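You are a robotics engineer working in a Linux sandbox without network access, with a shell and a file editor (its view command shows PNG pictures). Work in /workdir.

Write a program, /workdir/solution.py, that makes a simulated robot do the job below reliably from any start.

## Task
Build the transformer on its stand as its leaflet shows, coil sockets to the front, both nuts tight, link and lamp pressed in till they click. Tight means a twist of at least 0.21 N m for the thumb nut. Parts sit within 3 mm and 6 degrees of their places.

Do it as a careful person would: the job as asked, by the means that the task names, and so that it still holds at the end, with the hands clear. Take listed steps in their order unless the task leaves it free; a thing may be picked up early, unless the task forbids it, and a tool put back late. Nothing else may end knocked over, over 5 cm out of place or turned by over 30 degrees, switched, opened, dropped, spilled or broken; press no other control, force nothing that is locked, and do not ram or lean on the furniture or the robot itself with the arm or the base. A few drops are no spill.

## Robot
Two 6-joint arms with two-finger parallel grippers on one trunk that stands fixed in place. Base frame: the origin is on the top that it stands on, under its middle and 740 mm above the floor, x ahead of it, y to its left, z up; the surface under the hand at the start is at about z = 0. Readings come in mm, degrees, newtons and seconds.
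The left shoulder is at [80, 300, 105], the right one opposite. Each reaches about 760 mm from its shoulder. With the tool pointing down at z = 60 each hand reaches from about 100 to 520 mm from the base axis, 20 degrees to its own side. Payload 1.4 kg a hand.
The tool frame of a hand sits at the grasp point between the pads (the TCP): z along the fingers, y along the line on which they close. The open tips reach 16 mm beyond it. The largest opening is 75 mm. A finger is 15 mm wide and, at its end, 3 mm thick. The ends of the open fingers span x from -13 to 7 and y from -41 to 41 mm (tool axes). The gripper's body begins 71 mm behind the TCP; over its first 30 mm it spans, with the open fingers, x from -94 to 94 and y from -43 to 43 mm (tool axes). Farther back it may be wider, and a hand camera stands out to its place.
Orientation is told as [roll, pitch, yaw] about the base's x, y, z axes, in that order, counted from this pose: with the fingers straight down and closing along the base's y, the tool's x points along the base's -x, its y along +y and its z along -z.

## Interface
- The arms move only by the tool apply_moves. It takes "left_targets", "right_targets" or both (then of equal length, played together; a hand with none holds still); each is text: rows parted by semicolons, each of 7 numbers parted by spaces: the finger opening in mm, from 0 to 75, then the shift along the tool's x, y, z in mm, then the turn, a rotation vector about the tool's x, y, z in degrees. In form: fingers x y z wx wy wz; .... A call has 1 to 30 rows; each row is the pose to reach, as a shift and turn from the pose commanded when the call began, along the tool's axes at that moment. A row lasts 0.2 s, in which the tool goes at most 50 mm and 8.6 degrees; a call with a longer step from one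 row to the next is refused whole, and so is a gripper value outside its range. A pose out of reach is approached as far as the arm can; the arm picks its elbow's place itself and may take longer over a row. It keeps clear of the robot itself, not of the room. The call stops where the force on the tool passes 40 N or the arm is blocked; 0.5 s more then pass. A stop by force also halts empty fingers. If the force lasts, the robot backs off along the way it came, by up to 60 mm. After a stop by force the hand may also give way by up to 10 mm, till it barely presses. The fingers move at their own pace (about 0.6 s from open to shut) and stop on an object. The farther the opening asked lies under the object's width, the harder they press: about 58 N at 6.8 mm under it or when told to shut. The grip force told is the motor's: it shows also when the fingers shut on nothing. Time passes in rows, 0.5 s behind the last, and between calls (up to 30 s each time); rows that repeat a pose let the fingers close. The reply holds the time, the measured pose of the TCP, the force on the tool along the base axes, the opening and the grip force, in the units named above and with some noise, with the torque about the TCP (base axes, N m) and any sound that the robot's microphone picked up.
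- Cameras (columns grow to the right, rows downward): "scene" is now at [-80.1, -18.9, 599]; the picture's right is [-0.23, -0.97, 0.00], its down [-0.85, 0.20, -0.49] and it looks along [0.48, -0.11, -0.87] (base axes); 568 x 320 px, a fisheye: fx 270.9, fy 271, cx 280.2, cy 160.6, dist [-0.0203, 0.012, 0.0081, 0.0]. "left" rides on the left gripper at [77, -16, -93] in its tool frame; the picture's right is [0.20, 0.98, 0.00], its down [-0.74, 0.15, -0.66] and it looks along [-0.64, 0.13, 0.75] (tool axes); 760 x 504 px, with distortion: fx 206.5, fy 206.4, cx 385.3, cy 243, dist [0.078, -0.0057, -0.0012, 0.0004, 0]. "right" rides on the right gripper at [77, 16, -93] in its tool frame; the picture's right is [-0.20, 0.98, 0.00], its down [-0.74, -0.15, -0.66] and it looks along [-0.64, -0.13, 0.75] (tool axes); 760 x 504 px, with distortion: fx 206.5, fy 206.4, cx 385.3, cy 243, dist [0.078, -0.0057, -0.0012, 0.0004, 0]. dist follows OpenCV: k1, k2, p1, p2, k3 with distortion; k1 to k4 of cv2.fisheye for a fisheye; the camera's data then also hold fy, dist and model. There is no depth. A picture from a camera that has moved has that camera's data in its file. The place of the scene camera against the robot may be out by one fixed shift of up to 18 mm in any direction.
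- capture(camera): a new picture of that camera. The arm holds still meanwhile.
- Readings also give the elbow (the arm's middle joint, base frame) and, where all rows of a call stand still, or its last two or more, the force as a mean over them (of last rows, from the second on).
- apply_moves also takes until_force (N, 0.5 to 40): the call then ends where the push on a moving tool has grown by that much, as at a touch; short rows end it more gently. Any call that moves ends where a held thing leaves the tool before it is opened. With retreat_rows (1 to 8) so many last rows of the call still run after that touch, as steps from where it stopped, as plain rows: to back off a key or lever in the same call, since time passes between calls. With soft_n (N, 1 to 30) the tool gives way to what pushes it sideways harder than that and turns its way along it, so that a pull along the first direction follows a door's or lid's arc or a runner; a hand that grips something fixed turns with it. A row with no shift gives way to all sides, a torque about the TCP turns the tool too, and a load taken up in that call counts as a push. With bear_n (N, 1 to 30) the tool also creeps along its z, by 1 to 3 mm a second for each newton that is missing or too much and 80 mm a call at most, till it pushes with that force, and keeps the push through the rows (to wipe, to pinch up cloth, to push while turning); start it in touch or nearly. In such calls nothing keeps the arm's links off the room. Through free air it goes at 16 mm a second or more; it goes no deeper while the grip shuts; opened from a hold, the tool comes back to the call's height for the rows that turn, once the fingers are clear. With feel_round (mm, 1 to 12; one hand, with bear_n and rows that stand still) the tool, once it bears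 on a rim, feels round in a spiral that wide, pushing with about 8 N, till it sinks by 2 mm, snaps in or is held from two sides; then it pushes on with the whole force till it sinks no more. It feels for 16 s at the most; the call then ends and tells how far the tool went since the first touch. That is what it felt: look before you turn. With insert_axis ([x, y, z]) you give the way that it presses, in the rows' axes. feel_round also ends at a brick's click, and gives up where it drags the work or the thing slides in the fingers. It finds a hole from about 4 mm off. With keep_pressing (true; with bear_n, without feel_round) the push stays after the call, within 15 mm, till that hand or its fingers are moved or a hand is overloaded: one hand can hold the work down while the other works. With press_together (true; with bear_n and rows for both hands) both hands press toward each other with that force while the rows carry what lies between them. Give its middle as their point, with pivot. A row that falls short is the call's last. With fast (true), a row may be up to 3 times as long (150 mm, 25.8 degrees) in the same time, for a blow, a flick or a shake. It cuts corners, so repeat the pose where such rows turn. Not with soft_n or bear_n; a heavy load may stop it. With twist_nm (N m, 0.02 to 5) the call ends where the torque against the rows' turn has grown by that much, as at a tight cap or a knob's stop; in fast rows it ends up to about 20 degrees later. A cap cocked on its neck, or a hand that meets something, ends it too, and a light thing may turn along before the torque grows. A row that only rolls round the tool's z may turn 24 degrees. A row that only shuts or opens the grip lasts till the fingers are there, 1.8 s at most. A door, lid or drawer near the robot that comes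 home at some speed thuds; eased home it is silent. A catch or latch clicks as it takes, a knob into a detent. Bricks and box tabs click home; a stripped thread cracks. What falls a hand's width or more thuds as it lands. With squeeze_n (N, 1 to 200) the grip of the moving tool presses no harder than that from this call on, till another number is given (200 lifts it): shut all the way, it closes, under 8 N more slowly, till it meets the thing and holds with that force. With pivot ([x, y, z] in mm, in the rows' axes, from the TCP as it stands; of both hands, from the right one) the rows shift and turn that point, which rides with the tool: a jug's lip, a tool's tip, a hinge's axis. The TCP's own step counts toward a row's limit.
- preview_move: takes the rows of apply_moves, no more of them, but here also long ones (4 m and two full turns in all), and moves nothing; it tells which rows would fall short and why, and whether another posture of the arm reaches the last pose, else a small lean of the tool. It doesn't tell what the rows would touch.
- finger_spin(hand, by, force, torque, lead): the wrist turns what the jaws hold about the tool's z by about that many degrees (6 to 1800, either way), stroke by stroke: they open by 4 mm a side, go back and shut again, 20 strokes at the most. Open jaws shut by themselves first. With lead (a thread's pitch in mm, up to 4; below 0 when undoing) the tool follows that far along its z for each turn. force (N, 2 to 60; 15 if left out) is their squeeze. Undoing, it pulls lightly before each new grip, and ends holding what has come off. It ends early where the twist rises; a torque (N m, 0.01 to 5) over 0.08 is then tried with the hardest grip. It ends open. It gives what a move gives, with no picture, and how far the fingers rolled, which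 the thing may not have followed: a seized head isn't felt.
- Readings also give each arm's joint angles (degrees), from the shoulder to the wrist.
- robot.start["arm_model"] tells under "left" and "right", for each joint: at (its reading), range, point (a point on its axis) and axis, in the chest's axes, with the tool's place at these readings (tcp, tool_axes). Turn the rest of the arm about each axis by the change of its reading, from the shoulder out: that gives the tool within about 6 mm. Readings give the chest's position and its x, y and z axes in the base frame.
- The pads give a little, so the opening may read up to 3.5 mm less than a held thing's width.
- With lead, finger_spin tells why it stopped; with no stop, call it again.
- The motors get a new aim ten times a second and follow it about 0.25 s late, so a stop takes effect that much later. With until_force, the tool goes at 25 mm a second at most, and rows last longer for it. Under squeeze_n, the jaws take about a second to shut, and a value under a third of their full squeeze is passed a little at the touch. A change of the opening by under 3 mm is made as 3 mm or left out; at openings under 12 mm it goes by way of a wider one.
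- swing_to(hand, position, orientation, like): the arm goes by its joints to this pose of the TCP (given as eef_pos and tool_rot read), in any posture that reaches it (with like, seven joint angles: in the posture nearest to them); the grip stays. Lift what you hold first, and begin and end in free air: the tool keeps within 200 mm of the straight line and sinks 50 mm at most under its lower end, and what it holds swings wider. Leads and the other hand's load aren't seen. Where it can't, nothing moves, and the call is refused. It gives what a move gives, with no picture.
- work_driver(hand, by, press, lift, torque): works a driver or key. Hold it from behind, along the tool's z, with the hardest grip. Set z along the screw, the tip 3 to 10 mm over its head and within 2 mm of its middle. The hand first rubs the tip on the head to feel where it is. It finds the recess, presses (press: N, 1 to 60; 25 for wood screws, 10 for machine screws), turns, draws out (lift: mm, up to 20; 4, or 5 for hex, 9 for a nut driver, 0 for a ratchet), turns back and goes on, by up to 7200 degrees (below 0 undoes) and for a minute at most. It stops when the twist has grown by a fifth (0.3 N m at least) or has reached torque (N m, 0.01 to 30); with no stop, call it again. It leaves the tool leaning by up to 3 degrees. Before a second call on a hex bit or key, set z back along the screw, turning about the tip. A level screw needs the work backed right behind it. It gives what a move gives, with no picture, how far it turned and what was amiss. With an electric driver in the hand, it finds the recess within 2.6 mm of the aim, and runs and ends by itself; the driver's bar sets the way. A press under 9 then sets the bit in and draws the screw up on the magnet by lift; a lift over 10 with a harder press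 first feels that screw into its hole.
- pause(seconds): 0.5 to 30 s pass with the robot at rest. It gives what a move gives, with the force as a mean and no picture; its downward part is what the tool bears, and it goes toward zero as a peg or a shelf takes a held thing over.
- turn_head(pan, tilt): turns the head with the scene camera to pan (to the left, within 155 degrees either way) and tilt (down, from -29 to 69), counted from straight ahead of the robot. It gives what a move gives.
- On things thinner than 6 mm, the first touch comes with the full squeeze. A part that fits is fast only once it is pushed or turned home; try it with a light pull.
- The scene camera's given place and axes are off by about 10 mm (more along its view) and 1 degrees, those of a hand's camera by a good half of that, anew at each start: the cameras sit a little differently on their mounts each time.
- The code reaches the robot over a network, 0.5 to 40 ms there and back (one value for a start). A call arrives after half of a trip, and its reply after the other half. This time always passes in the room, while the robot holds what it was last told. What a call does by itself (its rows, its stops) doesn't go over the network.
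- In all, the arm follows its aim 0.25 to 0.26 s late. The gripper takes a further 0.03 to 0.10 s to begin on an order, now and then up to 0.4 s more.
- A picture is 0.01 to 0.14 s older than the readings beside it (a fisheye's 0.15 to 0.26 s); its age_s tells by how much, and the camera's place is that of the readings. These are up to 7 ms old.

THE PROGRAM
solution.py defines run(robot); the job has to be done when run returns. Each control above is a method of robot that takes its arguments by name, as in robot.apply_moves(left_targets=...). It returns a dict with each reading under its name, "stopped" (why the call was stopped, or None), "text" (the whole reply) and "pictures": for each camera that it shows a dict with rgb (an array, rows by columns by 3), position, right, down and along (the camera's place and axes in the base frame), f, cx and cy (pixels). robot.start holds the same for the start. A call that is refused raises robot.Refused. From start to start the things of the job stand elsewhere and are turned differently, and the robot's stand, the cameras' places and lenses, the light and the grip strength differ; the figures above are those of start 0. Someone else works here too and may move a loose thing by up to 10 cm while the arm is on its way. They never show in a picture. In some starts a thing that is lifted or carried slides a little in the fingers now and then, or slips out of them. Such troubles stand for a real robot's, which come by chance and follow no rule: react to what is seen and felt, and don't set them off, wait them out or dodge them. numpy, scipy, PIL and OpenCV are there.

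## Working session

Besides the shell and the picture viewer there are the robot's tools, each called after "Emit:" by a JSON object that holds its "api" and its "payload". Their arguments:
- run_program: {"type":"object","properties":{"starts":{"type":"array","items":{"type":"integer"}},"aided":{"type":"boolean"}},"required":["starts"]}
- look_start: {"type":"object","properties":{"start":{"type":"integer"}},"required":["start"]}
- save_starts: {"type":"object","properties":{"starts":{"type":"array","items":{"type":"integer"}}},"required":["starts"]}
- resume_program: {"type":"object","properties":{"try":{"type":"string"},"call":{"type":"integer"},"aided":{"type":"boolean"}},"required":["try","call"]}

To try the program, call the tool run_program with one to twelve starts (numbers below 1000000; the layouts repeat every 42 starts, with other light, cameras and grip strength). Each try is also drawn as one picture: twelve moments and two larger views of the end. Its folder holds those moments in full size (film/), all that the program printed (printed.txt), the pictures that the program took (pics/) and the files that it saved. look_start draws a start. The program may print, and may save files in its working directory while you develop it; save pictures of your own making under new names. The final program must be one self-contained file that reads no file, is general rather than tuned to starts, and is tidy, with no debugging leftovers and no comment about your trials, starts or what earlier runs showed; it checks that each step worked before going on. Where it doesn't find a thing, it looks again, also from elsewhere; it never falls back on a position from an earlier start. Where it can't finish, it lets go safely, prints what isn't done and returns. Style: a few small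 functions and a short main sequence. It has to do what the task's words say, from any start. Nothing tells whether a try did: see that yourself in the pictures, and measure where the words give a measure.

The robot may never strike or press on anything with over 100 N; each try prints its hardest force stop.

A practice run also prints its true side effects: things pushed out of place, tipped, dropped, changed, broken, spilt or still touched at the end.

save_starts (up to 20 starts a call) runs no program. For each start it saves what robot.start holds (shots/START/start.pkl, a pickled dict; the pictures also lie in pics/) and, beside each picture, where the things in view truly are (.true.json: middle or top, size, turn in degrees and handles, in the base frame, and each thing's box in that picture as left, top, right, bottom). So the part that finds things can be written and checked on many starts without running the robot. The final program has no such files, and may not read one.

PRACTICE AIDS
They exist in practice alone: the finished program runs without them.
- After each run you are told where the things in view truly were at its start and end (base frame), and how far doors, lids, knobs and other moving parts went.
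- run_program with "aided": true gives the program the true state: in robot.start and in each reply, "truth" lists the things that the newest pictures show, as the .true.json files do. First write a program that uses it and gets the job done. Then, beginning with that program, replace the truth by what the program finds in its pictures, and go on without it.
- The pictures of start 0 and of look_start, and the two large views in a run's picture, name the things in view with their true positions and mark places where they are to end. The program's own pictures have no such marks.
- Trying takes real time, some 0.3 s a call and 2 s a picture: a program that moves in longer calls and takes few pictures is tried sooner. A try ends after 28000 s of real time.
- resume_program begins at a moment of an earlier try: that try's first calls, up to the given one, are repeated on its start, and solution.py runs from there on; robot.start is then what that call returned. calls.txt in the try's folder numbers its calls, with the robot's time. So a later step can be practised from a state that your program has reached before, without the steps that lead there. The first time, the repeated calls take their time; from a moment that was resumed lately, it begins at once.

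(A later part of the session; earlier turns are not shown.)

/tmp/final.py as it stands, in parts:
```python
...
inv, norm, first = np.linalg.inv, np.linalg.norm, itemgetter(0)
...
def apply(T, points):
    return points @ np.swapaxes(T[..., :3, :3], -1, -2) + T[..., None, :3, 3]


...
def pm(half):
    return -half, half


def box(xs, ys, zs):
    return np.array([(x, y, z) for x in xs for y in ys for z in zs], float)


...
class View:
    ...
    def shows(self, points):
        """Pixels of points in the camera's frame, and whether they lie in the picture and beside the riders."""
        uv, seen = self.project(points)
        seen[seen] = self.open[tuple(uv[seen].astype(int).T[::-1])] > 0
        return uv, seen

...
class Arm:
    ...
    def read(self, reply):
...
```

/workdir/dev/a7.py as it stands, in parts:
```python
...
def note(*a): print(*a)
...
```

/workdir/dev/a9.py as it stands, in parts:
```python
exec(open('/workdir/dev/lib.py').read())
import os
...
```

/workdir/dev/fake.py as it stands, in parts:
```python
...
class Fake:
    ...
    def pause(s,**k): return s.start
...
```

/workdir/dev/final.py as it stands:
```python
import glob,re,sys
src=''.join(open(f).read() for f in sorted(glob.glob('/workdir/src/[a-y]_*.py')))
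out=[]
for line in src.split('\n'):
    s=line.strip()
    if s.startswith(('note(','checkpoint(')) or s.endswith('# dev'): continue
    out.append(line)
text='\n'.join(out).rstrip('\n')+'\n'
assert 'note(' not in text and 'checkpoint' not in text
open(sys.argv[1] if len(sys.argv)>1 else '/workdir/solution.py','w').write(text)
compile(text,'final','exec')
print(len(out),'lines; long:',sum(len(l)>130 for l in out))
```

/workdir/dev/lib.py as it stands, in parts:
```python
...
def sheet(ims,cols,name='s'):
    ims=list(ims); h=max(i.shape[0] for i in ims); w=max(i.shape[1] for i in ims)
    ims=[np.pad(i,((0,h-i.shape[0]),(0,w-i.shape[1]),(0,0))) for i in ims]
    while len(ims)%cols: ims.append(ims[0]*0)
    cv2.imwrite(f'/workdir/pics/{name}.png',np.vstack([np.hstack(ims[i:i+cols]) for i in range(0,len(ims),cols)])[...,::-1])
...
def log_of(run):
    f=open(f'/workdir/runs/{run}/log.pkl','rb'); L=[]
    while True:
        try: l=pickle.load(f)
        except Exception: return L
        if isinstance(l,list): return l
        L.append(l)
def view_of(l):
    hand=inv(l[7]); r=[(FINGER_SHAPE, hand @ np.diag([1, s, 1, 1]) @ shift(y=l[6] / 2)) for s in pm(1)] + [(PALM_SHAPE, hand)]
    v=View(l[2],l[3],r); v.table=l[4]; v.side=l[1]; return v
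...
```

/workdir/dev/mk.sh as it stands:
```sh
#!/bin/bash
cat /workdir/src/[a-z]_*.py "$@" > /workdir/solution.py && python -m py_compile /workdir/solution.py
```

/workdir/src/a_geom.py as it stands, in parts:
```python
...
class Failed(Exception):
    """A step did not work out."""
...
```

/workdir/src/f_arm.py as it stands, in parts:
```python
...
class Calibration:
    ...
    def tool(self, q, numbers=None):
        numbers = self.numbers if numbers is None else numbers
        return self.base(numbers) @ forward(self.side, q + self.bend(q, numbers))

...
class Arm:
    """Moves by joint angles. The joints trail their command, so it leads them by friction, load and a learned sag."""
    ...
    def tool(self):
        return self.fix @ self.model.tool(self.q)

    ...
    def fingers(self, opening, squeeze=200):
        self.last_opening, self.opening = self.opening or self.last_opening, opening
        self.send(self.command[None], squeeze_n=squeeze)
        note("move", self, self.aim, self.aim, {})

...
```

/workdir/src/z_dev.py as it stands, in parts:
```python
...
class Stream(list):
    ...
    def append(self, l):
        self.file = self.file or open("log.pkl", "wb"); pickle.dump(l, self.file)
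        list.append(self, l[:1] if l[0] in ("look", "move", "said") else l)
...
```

```bash
cd /workdir; cat > dev/x10.py <<'E'

# drop drill: let go of each part during its lift or early in its carry
DRILL = np.random.default_rng(int(time.time() * 1000) % 2 ** 31)
DROPS, real_go, real_pick, real_assemble = {}, Arm.go, pick, assemble
def pick(cell, thing, direct):
    n = DROPS.get(thing.name, 0)
    chance = ([1, .8, .4] if thing.name in ("link", "lamp") else [.9, .35, 0])[n] if n < 3 else 0
    DROPS["when"] = (1 if DRILL.random() < .55 else 2) if DRILL.random() < chance else 0
    return real_pick(cell, thing, direct)
def _go(self, path, *a, **k):
    if self.held and DROPS.get("when"):
        DROPS["when"] -= 1
        if not DROPS["when"]:
            n = DRILL.integers(4, 7) if not k.get("fade") else DRILL.integers(3, 7) if DRILL.random() < .7 else DRILL.integers(7, 18)
            real_go(self, path[:max(1, min(n, len(path) - 2))], False)
            DROPS[self.held.name] = DROPS.get(self.held.name, 0) + 1
            note("dropped", self.held.name, self.tool()[:3, 3])
            keep = self.last_opening
            with suppress(Failed): self.fingers(self.width + 5)
            self.robot.pause(seconds=.5)
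            with suppress(Failed): self.fingers(0)
            self.last_opening = keep
            raise Failed(f"drill {self.held.name}")
    return real_go(self, path, *a, **k)
Arm.go = _go
def run_down(cell, nut): pass
def clamp(cell, nuts): pass
def print(*a, real=print):
    if not str(a[0]).startswith("Mishap: drill"): real(*a)
E
dev/mk.sh dev/x1.py dev/x10.py
```

```text
(no output)
```

Emit:
{"api": "run_program", "payload": {"starts": [127,131,141,148,149,161,166,179], "aided": true}}

```text
start 127: the program ran to its end; ended at 1417 s after 415 calls; force stops 1, the hardest at 40 N; side effects: none; picture: runs/037_start127/film.png
truly, at the start (base frame, mm): iron core middle [422.0, -47.0, 35.0], turned 163.0 degrees; red coil middle [202.0, -414.0, 23.0], turned 124.0 degrees; blue coil middle [257.0, -107.0, 23.0], turned -132.0 degrees; iron yoke middle [418.0, -553.0, 10.0], turned 5.0 degrees; clamp bar middle [469.0, -228.0, 6.0], turned -94.0 degrees; thumb nut middle [341.0, -116.0, 8.0], turned 93.0 degrees; thumb nut middle [202.0, -498.0, 8.0], turned 52.0 degrees; yellow bridging link middle [309.0, -431.0, 24.0], turned -86.0 degrees; white lamp block middle [213.0, -301.0, 8.0], turned 60.0 degrees; five keycap middle [235.0, -641.0, 7.0], turned -114.0 degrees; three keycap middle [234.0, -694.0, 7.0], turned -67.0 degrees; minus keycap middle [288.0, -638.0, 7.0], turned -70.0 degrees; equals keycap middle [288.0, -696.0, 7.0], turned -62.0 degrees; seven keycap middle [337.0, -638.0, 7.0], turned -69.0 degrees; red patch lead middle [368.0, 145.0, 3.0]; six keycap middle [338.0, -696.0, 7.0], turned -94.0 degrees
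truly, at the end (base frame, mm): iron core middle [335.0, -270.0, 51.0], turned 90.0 degrees; red coil middle [325.0, -235.0, 59.0], turned -90.0 degrees; blue coil middle [263.0, 13.0, 30.0], turned -143.0 degrees; iron yoke middle [418.0, -553.0, 10.0], turned 5.0 degrees; clamp bar middle [469.0, -228.0, 6.0], turned -94.0 degrees; thumb nut middle [342.0, -116.0, 8.0], turned 93.0 degrees; thumb nut middle [202.0, -498.0, 8.0], turned 52.0 degrees; yellow bridging link middle [303.0, -433.0, 24.0], turned -82.0 degrees; white lamp block middle [213.0, -301.0, 8.0], turned 60.0 degrees; five keycap middle [235.0, -641.0, 7.0], turned -114.0 degrees; small beech holder middle [307.0, -464.0, 10.0], turned -82.0 degrees; minus keycap middle [288.0, -638.0, 7.0], turned -70.0 degrees; three keycap middle [234.0, -694.0, 7.0], turned -67.0 degrees; seven keycap middle [337.0, -638.0, 7.0], turned -69.0 degrees; equals keycap middle [288.0, -696.0, 7.0], turned -62.0 degrees; six keycap middle [338.0, -696.0, 7.0], turned -94.0 degrees
right 0.44x4
Mishap: the red coil had no room for a grip.
Mishap: the right arm was stopped: stopped in row 7 (right hand): the held thing left the tool; the commanded pose is now the measured one.
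Mishap: the blue coil is nowhere in sight.
Mishap: the blue coil is nowhere in sight.
Mishap: the blue coil is nowhere in sight.
Mishap: the right arm was stopped: stopped in row 13 (right hand): the force on the tool passed its limit at 40 N (the readings are from after the stop); the commanded pose is now the measured one.
Mishap: the right arm was stopped: stopped in row 5 (right hand): the held thing left the tool; the commanded pose is now the measured one.
Mishap: the blue coil is not where it was.
Mishap: the blue coil is not where it was.
Giving up: the blue coil is not where it was. Not done: blue coil, yoke, clamp bar, left nut, right nut, link, lamp, tightening.
core[ 0.8 -0. -0.1] red[0.3 0.1 0.8] [0, 0]
cpu 797 rss 629

start 131: the program ran to its end; ended at 678 s after 245 calls; force stops 0; side effects: none; picture: runs/037_start131/film.png
truly, at the start (base frame, mm): iron core middle [359.0, 177.0, 35.0], turned -86.0 degrees; red coil middle [178.0, -118.0, 23.0], turned -60.0 degrees; blue coil middle [247.0, 72.0, 23.0], turned -75.0 degrees; iron yoke middle [527.0, -309.0, 10.0], turned -16.0 degrees; clamp bar middle [460.0, -163.0, 6.0], turned -106.0 degrees; thumb nut middle [470.0, -18.0, 8.0], turned 28.0 degrees; thumb nut middle [173.0, -214.0, 8.0], turned -139.0 degrees; yellow bridging link middle [352.0, -232.0, 24.0], turned -88.0 degrees; white lamp block middle [215.0, -356.0, 8.0], turned 123.0 degrees; green patch lead middle [368.0, 267.0, 3.0]; small beech holder middle [353.0, -263.0, 10.0], turned -88.0 degrees; red patch lead middle [368.0, 345.0, 3.0]; green banana plug middle [261.0, 287.0, 6.0], turned -90.0 degrees; red banana plug middle [261.0, 325.0, 6.0], turned -90.0 degrees; green banana plug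 middle [261.0, 247.0, 6.0], turned -90.0 degrees; red banana plug middle [261.0, 365.0, 6.0], turned -90.0 degrees
truly, at the end (base frame, mm): iron core middle [335.0, -70.0, 51.0], turned -89.0 degrees; red coil middle [158.0, -121.0, 23.0], turned -30.0 degrees; blue coil middle [247.0, 72.0, 23.0], turned -75.0 degrees; iron yoke middle [527.0, -309.0, 10.0], turned -16.0 degrees; clamp bar middle [460.0, -163.0, 6.0], turned -106.0 degrees; thumb nut middle [470.0, -18.0, 8.0], turned 28.0 degrees; thumb nut middle [173.0, -214.0, 8.0], turned -139.0 degrees; yellow bridging link middle [352.0, -232.0, 24.0], turned -88.0 degrees; white lamp block middle [215.0, -356.0, 8.0], turned 123.0 degrees; three keycap middle [234.0, -494.0, 7.0], turned -67.0 degrees; five keycap middle [235.0, -441.0, 7.0], turned -114.0 degrees; equals keycap middle [288.0, -496.0, 7.0], turned -62.0 degrees; minus keycap middle [288.0, -438.0, 7.0], turned -70.0 degrees; six keycap middle [338.0, -496.0, 7.0], turned -94.0 degrees; seven keycap middle [337.0, -438.0, 7.0], turned -69.0 degrees; kit calculator case middle [340.0, -630.0, 18.0], turned -90.0 degrees

Mishap: the red coil had no room for a grip.
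Mishap: the red coil had no room for a grip.
Mishap: the red coil had no room for a grip.
Mishap: the red coil had no room for a grip.
Mishap: the red coil had no room for a grip.
Mishap: the red coil had no room for a grip.
Mishap: the red coil had no room for a grip.
Mishap: the red coil had no room for a grip.
Giving up: the red coil had no room for a grip. Not done: red coil, blue coil, yoke, clamp bar, left nut, right nut, link, lamp, tightening.
core[ 0.7 -0.2 -0.1] [0]
cpu 270 rss 500

start 141: the program ran to its end; ended at 1417 s after 374 calls; force stops 0; side effects: none; picture: runs/037_start141/film.png
truly, at the start (base frame, mm): iron core middle [468.0, 166.0, 35.0], turned 14.0 degrees; red coil middle [188.0, -233.0, 23.0], turned -56.0 degrees; blue coil middle [209.0, 92.0, 23.0], turned -97.0 degrees; iron yoke middle [440.0, 73.0, 10.0], turned 157.0 degrees; clamp bar middle [461.0, -91.0, 6.0], turned -90.0 degrees; thumb nut middle [280.0, 166.0, 8.0], turned 111.0 degrees; thumb nut middle [271.0, -246.0, 8.0], turned 42.0 degrees; yellow bridging link middle [433.0, -247.0, 24.0], turned -102.0 degrees; white lamp block middle [413.0, -76.0, 8.0], turned 4.0 degrees; small beech holder middle [426.0, -277.0, 10.0], turned -102.0 degrees; green patch lead middle [368.0, 267.0, 3.0]; red patch lead middle [368.0, 345.0, 3.0]; green banana plug middle [261.0, 287.0, 6.0], turned -90.0 degrees; red banana plug middle [261.0, 325.0, 6.0], turned -90.0 degrees; green banana plug middle [261.0, 247.0, 6.0], turned -90.0 degrees; red banana plug middle [261.0, 365.0, 6.0], turned -90.0 degrees
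truly, at the end (base frame, mm): iron core middle [335.0, -70.0, 51.0], turned 90.0 degrees; red coil middle [124.0, -150.0, 26.0], turned -75.0 degrees; blue coil middle [209.0, 92.0, 23.0], turned -97.0 degrees; iron yoke middle [440.0, 73.0, 10.0], turned 157.0 degrees; clamp bar middle [461.0, -91.0, 6.0], turned -90.0 degrees; thumb nut middle [280.0, 166.0, 8.0], turned 111.0 degrees; thumb nut middle [271.0, -246.0, 8.0], turned 42.0 degrees; yellow bridging link middle [433.0, -247.0, 24.0], turned -102.0 degrees; white lamp block middle [291.0, -323.0, 8.0], turned -25.0 degrees; three keycap middle [234.0, -494.0, 7.0], turned -67.0 degrees; five keycap middle [235.0, -441.0, 7.0], turned -114.0 degrees; equals keycap middle [288.0, -496.0, 7.0], turned -62.0 degrees; minus keycap middle [288.0, -438.0, 7.0], turned -70.0 degrees; six keycap middle [338.0, -496.0, 7.0], turned -94.0 degrees; seven keycap middle [337.0, -438.0, 7.0], turned -69.0 degrees; kit calculator case middle [340.0, -630.0, 18.0], turned -90.0 degrees

Mishap: the red coil is not where it was.
Mishap: the red coil had no room for a grip.
Mishap: the red coil had no room for a grip.
Mishap: the red coil had no room for a grip.
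Mishap: the red coil had no room for a grip.
Mishap: the red coil had no room for a grip.
Mishap: the red coil is nowhere in sight.
Mishap: the red coil is nowhere in sight.
Giving up: the red coil is nowhere in sight. Not done: red coil, blue coil, yoke, clamp bar, left nut, right nut, link, lamp, tightening.
core[-0.2 0.5 -0.1] [0]
cpu 680 rss 490

start 148: the program ran to its end; ended at 1491 s after 785 calls; force stops 0; side effects: tf bar was dropped, not set down; tf yoke was dropped, not set down; tf coil blue was dropped, not set down; picture: runs/037_start148/film.png
truly, at the start (base frame, mm): iron core middle [471.0, -18.0, 35.0], turned 40.0 degrees; red coil middle [244.0, -241.0, 23.0], turned -96.0 degrees; blue coil middle [211.0, 119.0, 23.0], turned -41.0 degrees; iron yoke middle [503.0, -306.0, 10.0], turned -154.0 degrees; clamp bar middle [457.0, -166.0, 6.0], turned -104.0 degrees; thumb nut middle [415.0, 61.0, 8.0], turned -168.0 degrees; thumb nut middle [158.0, -245.0, 8.0], turned 60.0 degrees; yellow bridging link middle [323.0, -214.0, 6.0], turned -89.0 degrees; white lamp block middle [130.0, -66.0, 8.0], turned -173.0 degrees; green patch lead middle [368.0, 267.0, 3.0]; small beech holder middle [361.0, -258.0, 10.0], turned -99.0 degrees; red patch lead middle [368.0, 345.0, 3.0]; green banana plug middle [261.0, 287.0, 6.0], turned -90.0 degrees; red banana plug middle [261.0, 325.0, 6.0], turned -90.0 degrees; green banana plug middle [261.0, 247.0, 6.0], turned -90.0 degrees; zero keycap middle [391.0, -441.0, 7.0], turned -120.0 degrees
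truly, at the end (base frame, mm): iron core middle [326.0, -70.0, 51.0], turned 90.0 degrees; red coil middle [313.0, -35.0, 53.0], turned -91.0 degrees; blue coil middle [313.0, -106.0, 53.0], turned -89.0 degrees; iron yoke middle [268.0, -61.0, 46.0], turned -23.0 degrees; clamp bar middle [335.0, -70.0, 96.0], turned -90.0 degrees; thumb nut middle [335.0, 6.0, 133.0], turned -127.0 degrees; thumb nut middle [335.0, -146.0, 133.0], turned -112.0 degrees; yellow bridging link middle [289.0, -35.0, 45.0], turned 89.0 degrees; white lamp block middle [228.0, -66.0, 8.0], turned 59.0 degrees; three keycap middle [234.0, -494.0, 7.0], turned -67.0 degrees; five keycap middle [235.0, -441.0, 7.0], turned -114.0 degrees; equals keycap middle [288.0, -496.0, 7.0], turned -62.0 degrees; minus keycap middle [288.0, -438.0, 7.0], turned -70.0 degrees; six keycap middle [338.0, -496.0, 7.0], turned -94.0 degrees; red banana plug middle [261.0, 365.0, 6.0], turned -90.0 degrees; kit calculator case middle [340.0, -630.0, 18.0], turned -90.0 degrees

Mishap: the left arm was stopped: stopped in row 12 (left hand): the arm was blocked; the commanded pose is now the measured one.
Mishap: the left arm's move is blocked.
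Mishap: the link is not where it was.
Mishap: something is in the left hand's way.
Mishap: something is in the left hand's way.
Mishap: something is in the left hand's way.
Mishap: something is in the left hand's way.
Mishap: something is in the left hand's way.
Mishap: something is in the left hand's way.
Mishap: something is in the right hand's way.
Giving up: something is in the right hand's way. Not done: lamp.
core[ 0.3 -0.4 -0.1] red[0.4 0. 0.2] blue[-0.8 -0.2 0.4] yoke[ 0.5 0.8 -0. ] clamp[-0.6 -0.2 0.2] left[-0.2 -0.1 0.2] right[ 0.1 -0.2 0.1] link[-0.4 0.5 -0.1] [0, 0, 0, 0, 0, 0, 0, 0]
cpu 405 rss 529

start 149: the program ran to its end; ended at 1715 s after 860 calls; force stops 0; side effects: none; picture: runs/037_start149/film.png
truly, at the start (base frame, mm): iron core middle [247.0, 174.0, 35.0], turned -171.0 degrees; red coil middle [285.0, -214.0, 23.0], turned -91.0 degrees; blue coil middle [240.0, 75.0, 23.0], turned -173.0 degrees; iron yoke middle [484.0, -285.0, 10.0], turned -72.0 degrees; clamp bar middle [456.0, 109.0, 6.0], turned -58.0 degrees; thumb nut middle [476.0, -39.0, 8.0], turned 78.0 degrees; thumb nut middle [192.0, -193.0, 8.0], turned 45.0 degrees; yellow bridging link middle [413.0, -243.0, 24.0], turned -103.0 degrees; white lamp block middle [167.0, 37.0, 8.0], turned 86.0 degrees; green patch lead middle [368.0, 267.0, 3.0]; small beech holder middle [406.0, -273.0, 10.0], turned -103.0 degrees; red patch lead middle [368.0, 345.0, 3.0]; green banana plug middle [261.0, 287.0, 6.0], turned -90.0 degrees; red banana plug middle [261.0, 325.0, 6.0], turned -90.0 degrees; green banana plug middle [261.0, 247.0, 6.0], turned -90.0 degrees; red banana plug middle [261.0, 365.0, 6.0], turned -90.0 degrees
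truly, at the end (base frame, mm): iron core middle [326.0, -70.0, 51.0], turned 90.0 degrees; red coil middle [313.0, -35.0, 53.0], turned -91.0 degrees; blue coil middle [313.0, -106.0, 53.0], turned -89.0 degrees; iron yoke middle [267.0, -59.0, 45.0], turned 179.0 degrees; clamp bar middle [335.0, -71.0, 96.0], turned -90.0 degrees; thumb nut middle [335.0, 6.0, 133.0], turned 51.0 degrees; thumb nut middle [335.0, -146.0, 133.0], turned 120.0 degrees; yellow bridging link middle [289.0, -35.0, 45.0], turned -90.0 degrees; white lamp block middle [258.0, 137.0, 8.0], turned -46.0 degrees; five keycap middle [235.0, -441.0, 7.0], turned -114.0 degrees; equals keycap middle [288.0, -496.0, 7.0], turned -62.0 degrees; red banana plug middle [261.0, 365.0, 6.0], turned -90.0 degrees; minus keycap middle [288.0, -438.0, 7.0], turned -70.0 degrees; six keycap middle [338.0, -496.0, 7.0], turned -94.0 degrees; kit calculator case middle [340.0, -630.0, 18.0], turned -90.0 degrees; red banana plug middle [261.0, 325.0, 6.0], turned -90.0 degrees

Mishap: the link is not where it was.
Mishap: the link is not where it was.
Mishap: something is in the left hand's way.
Mishap: something is in the left hand's way.
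Mishap: something is in the left hand's way.
Mishap: something is in the left hand's way.
Mishap: something is in the left hand's way.
Mishap: something is in the left hand's way.
Mishap: something is in the left hand's way.
Giving up: something is in the left hand's way. Not done: lamp.
core[ 0.  0.4 -0.4] red[-0.4 -0.1 0.3] blue[ 0.4 -0.4 0.2] yoke[ 1. -0.3 0. ] clamp[ 0.  0.4 -0.1] left[-0.5 -0.2 -0.3] right[0.2 0.1 0. ] link[-0.3 0.3 -0.1] [0, 1, 0, 1, 0, 0, 0, 0]
cpu 599 rss 469

start 161: the program ran to its end; ended at 3532 s after 600 calls; force stops 0; side effects: none; picture: runs/037_start161/film.png
truly, at the start (base frame, mm): iron core middle [163.0, 12.0, 35.0], turned -31.0 degrees; red coil middle [219.0, -241.0, 23.0], turned -98.0 degrees; blue coil middle [221.0, 127.0, 23.0], turned -89.0 degrees; iron yoke middle [457.0, -343.0, 10.0], turned 121.0 degrees; clamp bar middle [462.0, -52.0, 6.0], turned -95.0 degrees; thumb nut middle [412.0, 126.0, 8.0], turned 9.0 degrees; thumb nut middle [301.0, -288.0, 8.0], turned -90.0 degrees; yellow bridging link middle [382.0, -234.0, 24.0], turned -104.0 degrees; white lamp block middle [342.0, -181.0, 8.0], turned -90.0 degrees; small beech holder middle [375.0, -264.0, 10.0], turned -104.0 degrees; green patch lead middle [368.0, 267.0, 3.0]; red patch lead middle [368.0, 345.0, 3.0]; green banana plug middle [261.0, 287.0, 6.0], turned -90.0 degrees; red banana plug middle [261.0, 325.0, 6.0], turned -90.0 degrees; green banana plug middle [261.0, 247.0, 6.0], turned -90.0 degrees; red banana plug middle [261.0, 365.0, 6.0], turned -90.0 degrees
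truly, at the end (base frame, mm): iron core middle [335.0, -70.0, 51.0], turned 90.0 degrees; red coil middle [325.0, -35.0, 59.0], turned -90.0 degrees; blue coil middle [495.0, -67.0, 30.0], turned -13.0 degrees; iron yoke middle [457.0, -343.0, 10.0], turned 121.0 degrees; clamp bar middle [462.0, -52.0, 6.0], turned -95.0 degrees; thumb nut middle [412.0, 126.0, 8.0], turned 9.0 degrees; thumb nut middle [301.0, -288.0, 8.0], turned -90.0 degrees; yellow bridging link middle [381.0, -235.0, 24.0], turned -104.0 degrees; white lamp block middle [296.0, -236.0, 8.0], turned -63.0 degrees; three keycap middle [234.0, -494.0, 7.0], turned -67.0 degrees; five keycap middle [235.0, -441.0, 7.0], turned -114.0 degrees; equals keycap middle [288.0, -496.0, 7.0], turned -62.0 degrees; minus keycap middle [288.0, -438.0, 7.0], turned -70.0 degrees; six keycap middle [338.0, -496.0, 7.0], turned -94.0 degrees; kit calculator case middle [340.0, -630.0, 18.0], turned -90.0 degrees; seven keycap middle [337.0, -438.0, 7.0], turned -69.0 degrees

Mishap: the right arm's move is out of reach.
Mishap: the blue coil is nowhere in sight.
Mishap: the blue coil is nowhere in sight.
Mishap: the blue coil is nowhere in sight.
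Mishap: the left arm has no clear way.
Mishap: the blue coil is nowhere in sight.
Mishap: the blue coil is nowhere in sight.
Mishap: the blue coil is nowhere in sight.
Mishap: the blue coil is nowhere in sight.
Mishap: the blue coil is nowhere in sight.
Giving up: the blue coil is nowhere in sight. Not done: blue coil, yoke, clamp bar, left nut, right nut, link, lamp, tightening.
core[ 0.5 -0.2 -0.2] red[-0.1 0.4 0.4] [0, 0]
cpu 2116 rss 514

start 166: the program ran to its end; ended at 2425 s after 703 calls; force stops 0; side effects: none; picture: runs/037_start166/film.png
truly, at the start (base frame, mm): iron core middle [146.0, -188.0, 35.0], turned -64.0 degrees; red coil middle [173.0, -331.0, 23.0], turned -103.0 degrees; blue coil middle [262.0, 43.0, 23.0], turned -95.0 degrees; iron yoke middle [455.0, -346.0, 10.0], turned 56.0 degrees; clamp bar middle [223.0, -136.0, 6.0], turned -81.0 degrees; thumb nut middle [452.0, 48.0, 8.0], turned -169.0 degrees; thumb nut middle [295.0, -362.0, 8.0], turned -133.0 degrees; yellow bridging link middle [358.0, -328.0, 24.0], turned -80.0 degrees; white lamp block middle [449.0, -43.0, 8.0], turned -166.0 degrees; red patch lead middle [368.0, 245.0, 3.0]; small beech holder middle [363.0, -358.0, 10.0], turned -80.0 degrees; green patch lead middle [368.0, 167.0, 3.0]; red banana plug middle [261.0, 265.0, 6.0], turned -90.0 degrees; red banana plug middle [261.0, 225.0, 6.0], turned -90.0 degrees; green banana plug middle [261.0, 187.0, 6.0], turned -90.0 degrees; green banana plug middle [261.0, 147.0, 6.0], turned -90.0 degrees
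truly, at the end (base frame, mm): iron core middle [335.0, -170.0, 51.0], turned 91.0 degrees; red coil middle [325.0, -135.0, 59.0], turned -89.0 degrees; blue coil middle [325.0, -205.0, 59.0], turned -89.0 degrees; iron yoke middle [336.0, -169.0, 96.0], turned -90.0 degrees; clamp bar middle [246.0, -132.0, 12.0], turned -82.0 degrees; thumb nut middle [452.0, 48.0, 8.0], turned -169.0 degrees; thumb nut middle [295.0, -362.0, 8.0], turned -133.0 degrees; yellow bridging link middle [358.0, -328.0, 24.0], turned -80.0 degrees; white lamp block middle [449.0, -43.0, 8.0], turned -166.0 degrees; five keycap middle [235.0, -541.0, 7.0], turned -114.0 degrees; three keycap middle [234.0, -594.0, 7.0], turned -67.0 degrees; minus keycap middle [288.0, -538.0, 7.0], turned -70.0 degrees; equals keycap middle [288.0, -596.0, 7.0], turned -62.0 degrees; seven keycap middle [337.0, -538.0, 7.0], turned -69.0 degrees; six keycap middle [338.0, -596.0, 7.0], turned -94.0 degrees; zero keycap middle [391.0, -541.0, 7.0], turned -120.0 degrees

Mishap: the core is not where it was.
Mishap: the blue coil is not where it was.
Mishap: the blue coil is not where it was.
Mishap: the clamp bar is nowhere in sight.
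Mishap: the clamp bar is nowhere in sight.
Mishap: the clamp bar is nowhere in sight.
Mishap: the clamp bar is nowhere in sight.
Mishap: the clamp bar is nowhere in sight.
Mishap: the clamp bar is nowhere in sight.
Mishap: the clamp bar is nowhere in sight.
Mishap: the clamp bar is nowhere in sight.
Mishap: the clamp bar is nowhere in sight.
Giving up: the clamp bar is nowhere in sight. Not done: clamp bar, left nut, right nut, link, lamp, tightening.
core[ 0.3 0. -0.2] red[ 0.4 -0.2 0.3] blue[ 0.4 -0.1 0.3] yoke[1. 0.4 0. ] [0, 0, 0, 0]
cpu 960 rss 505

start 179: the program ran to its end; ended at 3509 s after 530 calls; force stops 0; side effects: none; picture: runs/037_start179/film.png
truly, at the start (base frame, mm): iron core middle [350.0, 127.0, 35.0], turned 65.0 degrees; red coil middle [165.0, -262.0, 23.0], turned -44.0 degrees; blue coil middle [140.0, 5.0, 23.0], turned -102.0 degrees; iron yoke middle [412.0, -294.0, 10.0], turned -136.0 degrees; clamp bar middle [63.0, -110.0, 6.0], turned -12.0 degrees; thumb nut middle [430.0, -83.0, 8.0], turned -17.0 degrees; thumb nut middle [220.0, -346.0, 8.0], turned 10.0 degrees; yellow bridging link middle [308.0, -302.0, 24.0], turned -85.0 degrees; white lamp block middle [371.0, -9.0, 8.0], turned -166.0 degrees; red patch lead middle [318.0, 295.0, 3.0]; small beech holder middle [311.0, -333.0, 10.0], turned -85.0 degrees; green patch lead middle [318.0, 217.0, 3.0]; red banana plug middle [211.0, 315.0, 6.0], turned -90.0 degrees; red banana plug middle [211.0, 275.0, 6.0], turned -90.0 degrees; green banana plug middle [211.0, 237.0, 6.0], turned -90.0 degrees; zero keycap middle [341.0, -491.0, 7.0], turned -120.0 degrees
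truly, at the end (base frame, mm): iron core middle [285.0, -120.0, 51.0], turned 90.0 degrees; red coil middle [188.0, -73.0, 29.0], turned -1.0 degrees; blue coil middle [140.0, 5.0, 23.0], turned -102.0 degrees; iron yoke middle [412.0, -294.0, 10.0], turned -136.0 degrees; clamp bar middle [62.0, -110.0, 6.0], turned -12.0 degrees; thumb nut middle [430.0, -83.0, 8.0], turned -17.0 degrees; thumb nut middle [220.0, -346.0, 8.0], turned 10.0 degrees; yellow bridging link middle [308.0, -302.0, 24.0], turned -85.0 degrees; white lamp block middle [380.0, -67.0, 10.0], turned 145.0 degrees; three keycap middle [184.0, -544.0, 7.0], turned -67.0 degrees; five keycap middle [185.0, -491.0, 7.0], turned -114.0 degrees; equals keycap middle [238.0, -546.0, 7.0], turned -62.0 degrees; minus keycap middle [238.0, -488.0, 7.0], turned -70.0 degrees; six keycap middle [288.0, -546.0, 7.0], turned -94.0 degrees; seven keycap middle [287.0, -488.0, 7.0], turned -69.0 degrees; two keycap middle [340.0, -547.0, 7.0], turned -66.0 degrees

Mishap: the left arm was stopped: stopped in row 1 (left hand): the held thing left the tool; the commanded pose is now the measured one.
Mishap: the red coil is nowhere in sight.
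Mishap: the red coil is not where it was.
Mishap: the red coil is nowhere in sight.
Mishap: the red coil is nowhere in sight.
Mishap: the red coil is nowhere in sight.
Mishap: the red coil is nowhere in sight.
Mishap: the red coil is nowhere in sight.
Mishap: the red coil is nowhere in sight.
Mishap: the red coil is nowhere in sight.
Giving up: the red coil is nowhere in sight. Not done: red coil, blue coil, yoke, clamp bar, left nut, right nut, link, lamp, tightening.
core[ 0.4 -0.4 -0.4] [1]
cpu 2229 rss 628
```

```bash
cd /workdir; export OMP_NUM_THREADS=1 OPENBLAS_NUM_THREADS=1; python dev/final.py; cat > dev/l4.py <<'E'
exec(open('/workdir/dev/lib.py').read())
cases=[('127',(263,13,30)),('131',(158,-121,23)),('141',(124,-150,26)),('161',(495,-67,30)),('166',(246,-132,12)),('179',(188,-73,29))]
ims=[]
for s,c in cases:
    L=log_of('037_start'+s); k=[i for i,l in enumerate(L) if l[0]=='dropped'][-1]
    print(s,[(l[1],l[2].round()) for l in L if l[0]=='dropped'])
    L=[l for l in L[k:] if l[0]=='look'][-25:]; S=[]
    for l in L:
        V=view_of(l); loc=apply(inv(V.pose),np.array(c)+box(pm(25),pm(25),[0])); uv,ok=V.shows(loc)
        if ok.all(): S.append((norm(loc.mean(0)),uv.mean(0),V))
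    S.sort(key=first)
    for d,uv,V in (S[:1]+S[len(S)//2:][:1] if S else []):
        h=int(206*75/d*1.3); u,v=uv.astype(int); im=np.pad(V.picture['rgb'],((h,h),(h,h),(0,0)))[v:v+2*h,u:u+2*h]
        im=cv2.resize(np.uint8(255*(im/255)**.7),(400,400),interpolation=cv2.INTER_CUBIC)[::-1,::-1].copy(); cv2.putText(im,s,(5,25),0,.8,(255,0,0),2); ims.append(im)
sheet(ims,4)
E
python dev/l4.py
```

```text
1894 lines; long: 0
127 [('core', array([429., -54.,  86.])), ('red coil', array([ 166., -385.,  116.])), ('blue coil', array([ 241., -110.,   83.])), ('blue coil', array([ 268., -123.,  180.]))]
131 [('core', array([353., 205.,  89.])), ('red coil', array([ 188., -123.,   71.])), ('red coil', array([328., -40., 153.]))]
141 [('lamp', array([429., -82.,  42.])), ('lamp', array([433., -87.,  48.])), ('core', array([512., 174.,  85.])), ('red coil', array([ 212., -152.,   81.])), ('red coil', array([342., -44., 146.]))]
161 [('lamp', array([ 385., -233.,  136.])), ('core', array([211.,   0.,  90.])), ('red coil', array([ 288., -171.,  180.])), ('blue coil', array([353., -79., 161.]))]
166 [('core', array([ 164., -161.,  174.])), ('red coil', array([ 202., -332.,   86.])), ('red coil', array([ 199., -343.,   80.])), ('blue coil', array([205.,  87.,  93.])), ('yoke', array([ 465., -350.,  112.])), ('clamp bar', array([ 247., -149.,  134.]))]
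179 [('core', array([354., 129., 183.])), ('core', array([384.,  94., 133.])), ('red coil', array([ 159., -244.,  199.]))]
```

View /workdir/pics/s.png

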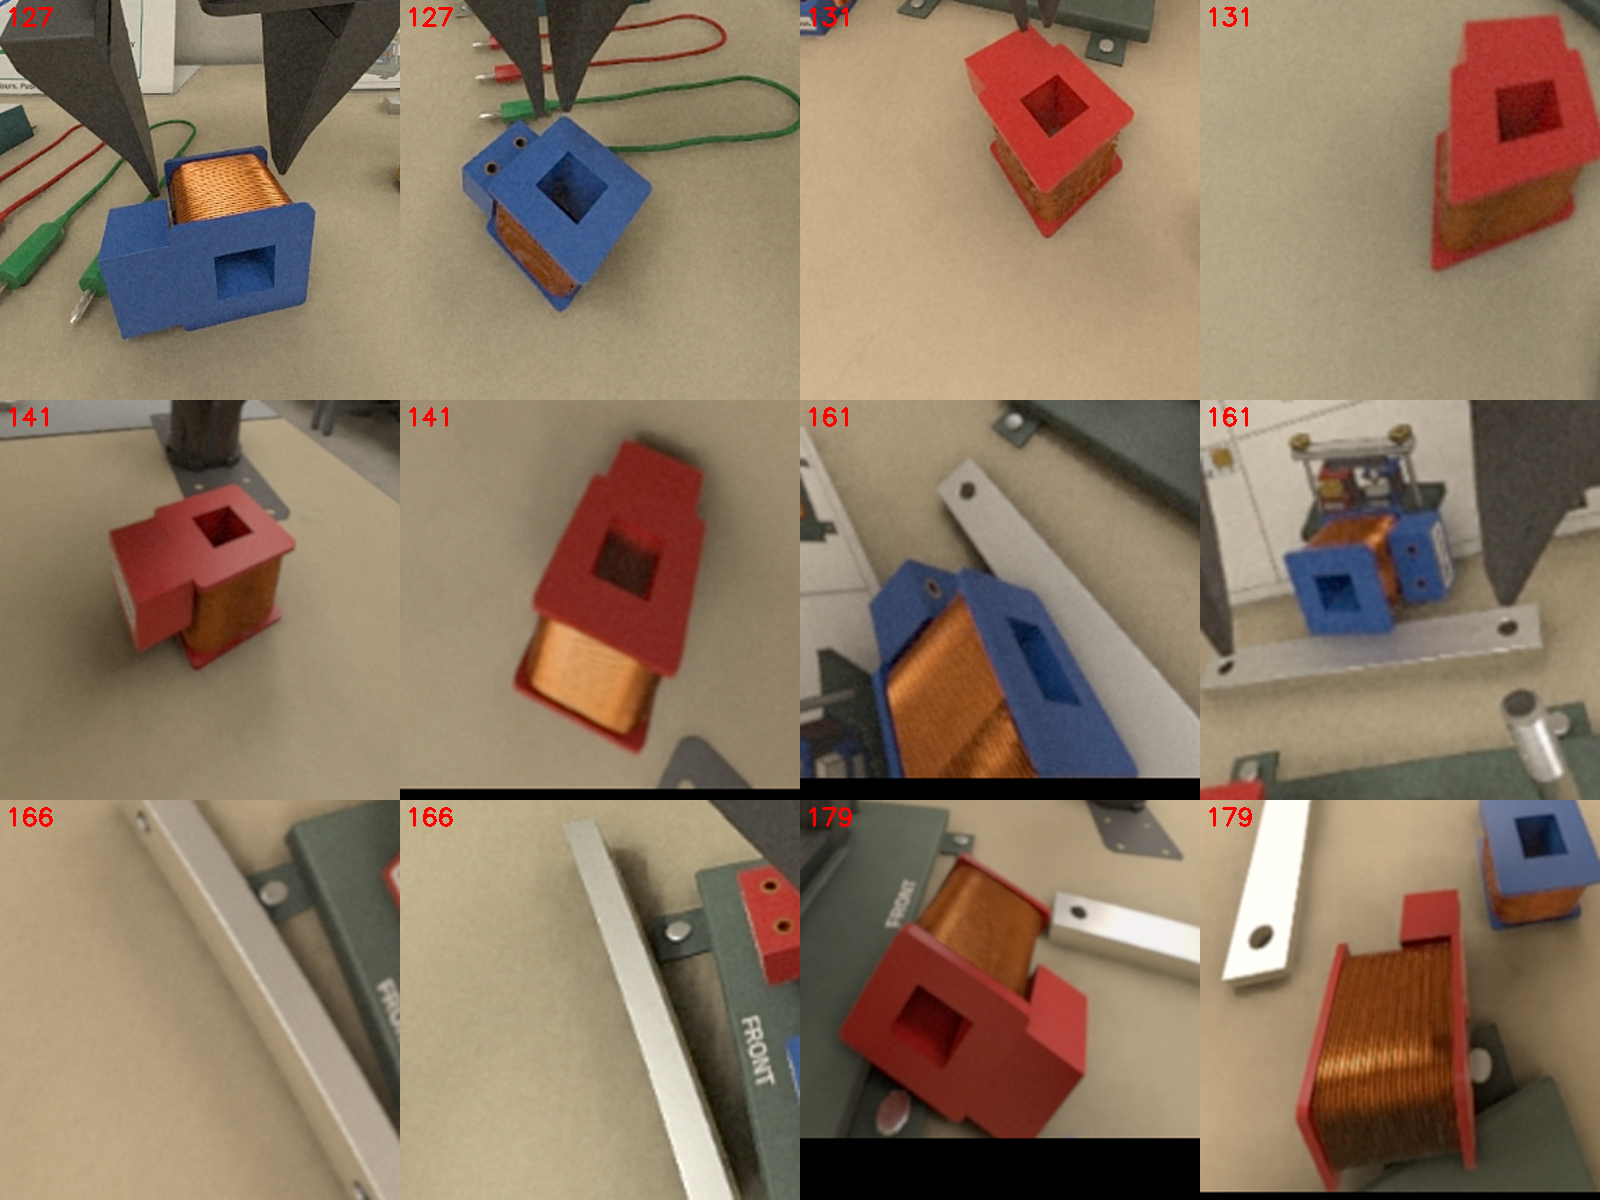

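```bash
cd /workdir; python dev/final.py; python dev/unused.py solution.py; awk 'length>120' solution.py | wc -l; grep -n "open(\|import os\|pickle\|truth" solution.py; cp solution.py dev/final_v1.py
```

```text
1894 lines; long: 0
{'MARGINS', 'NOISE', '_', 'MEAN', 'SIGMA'}
undefined set()
attrs never read set()
0
```

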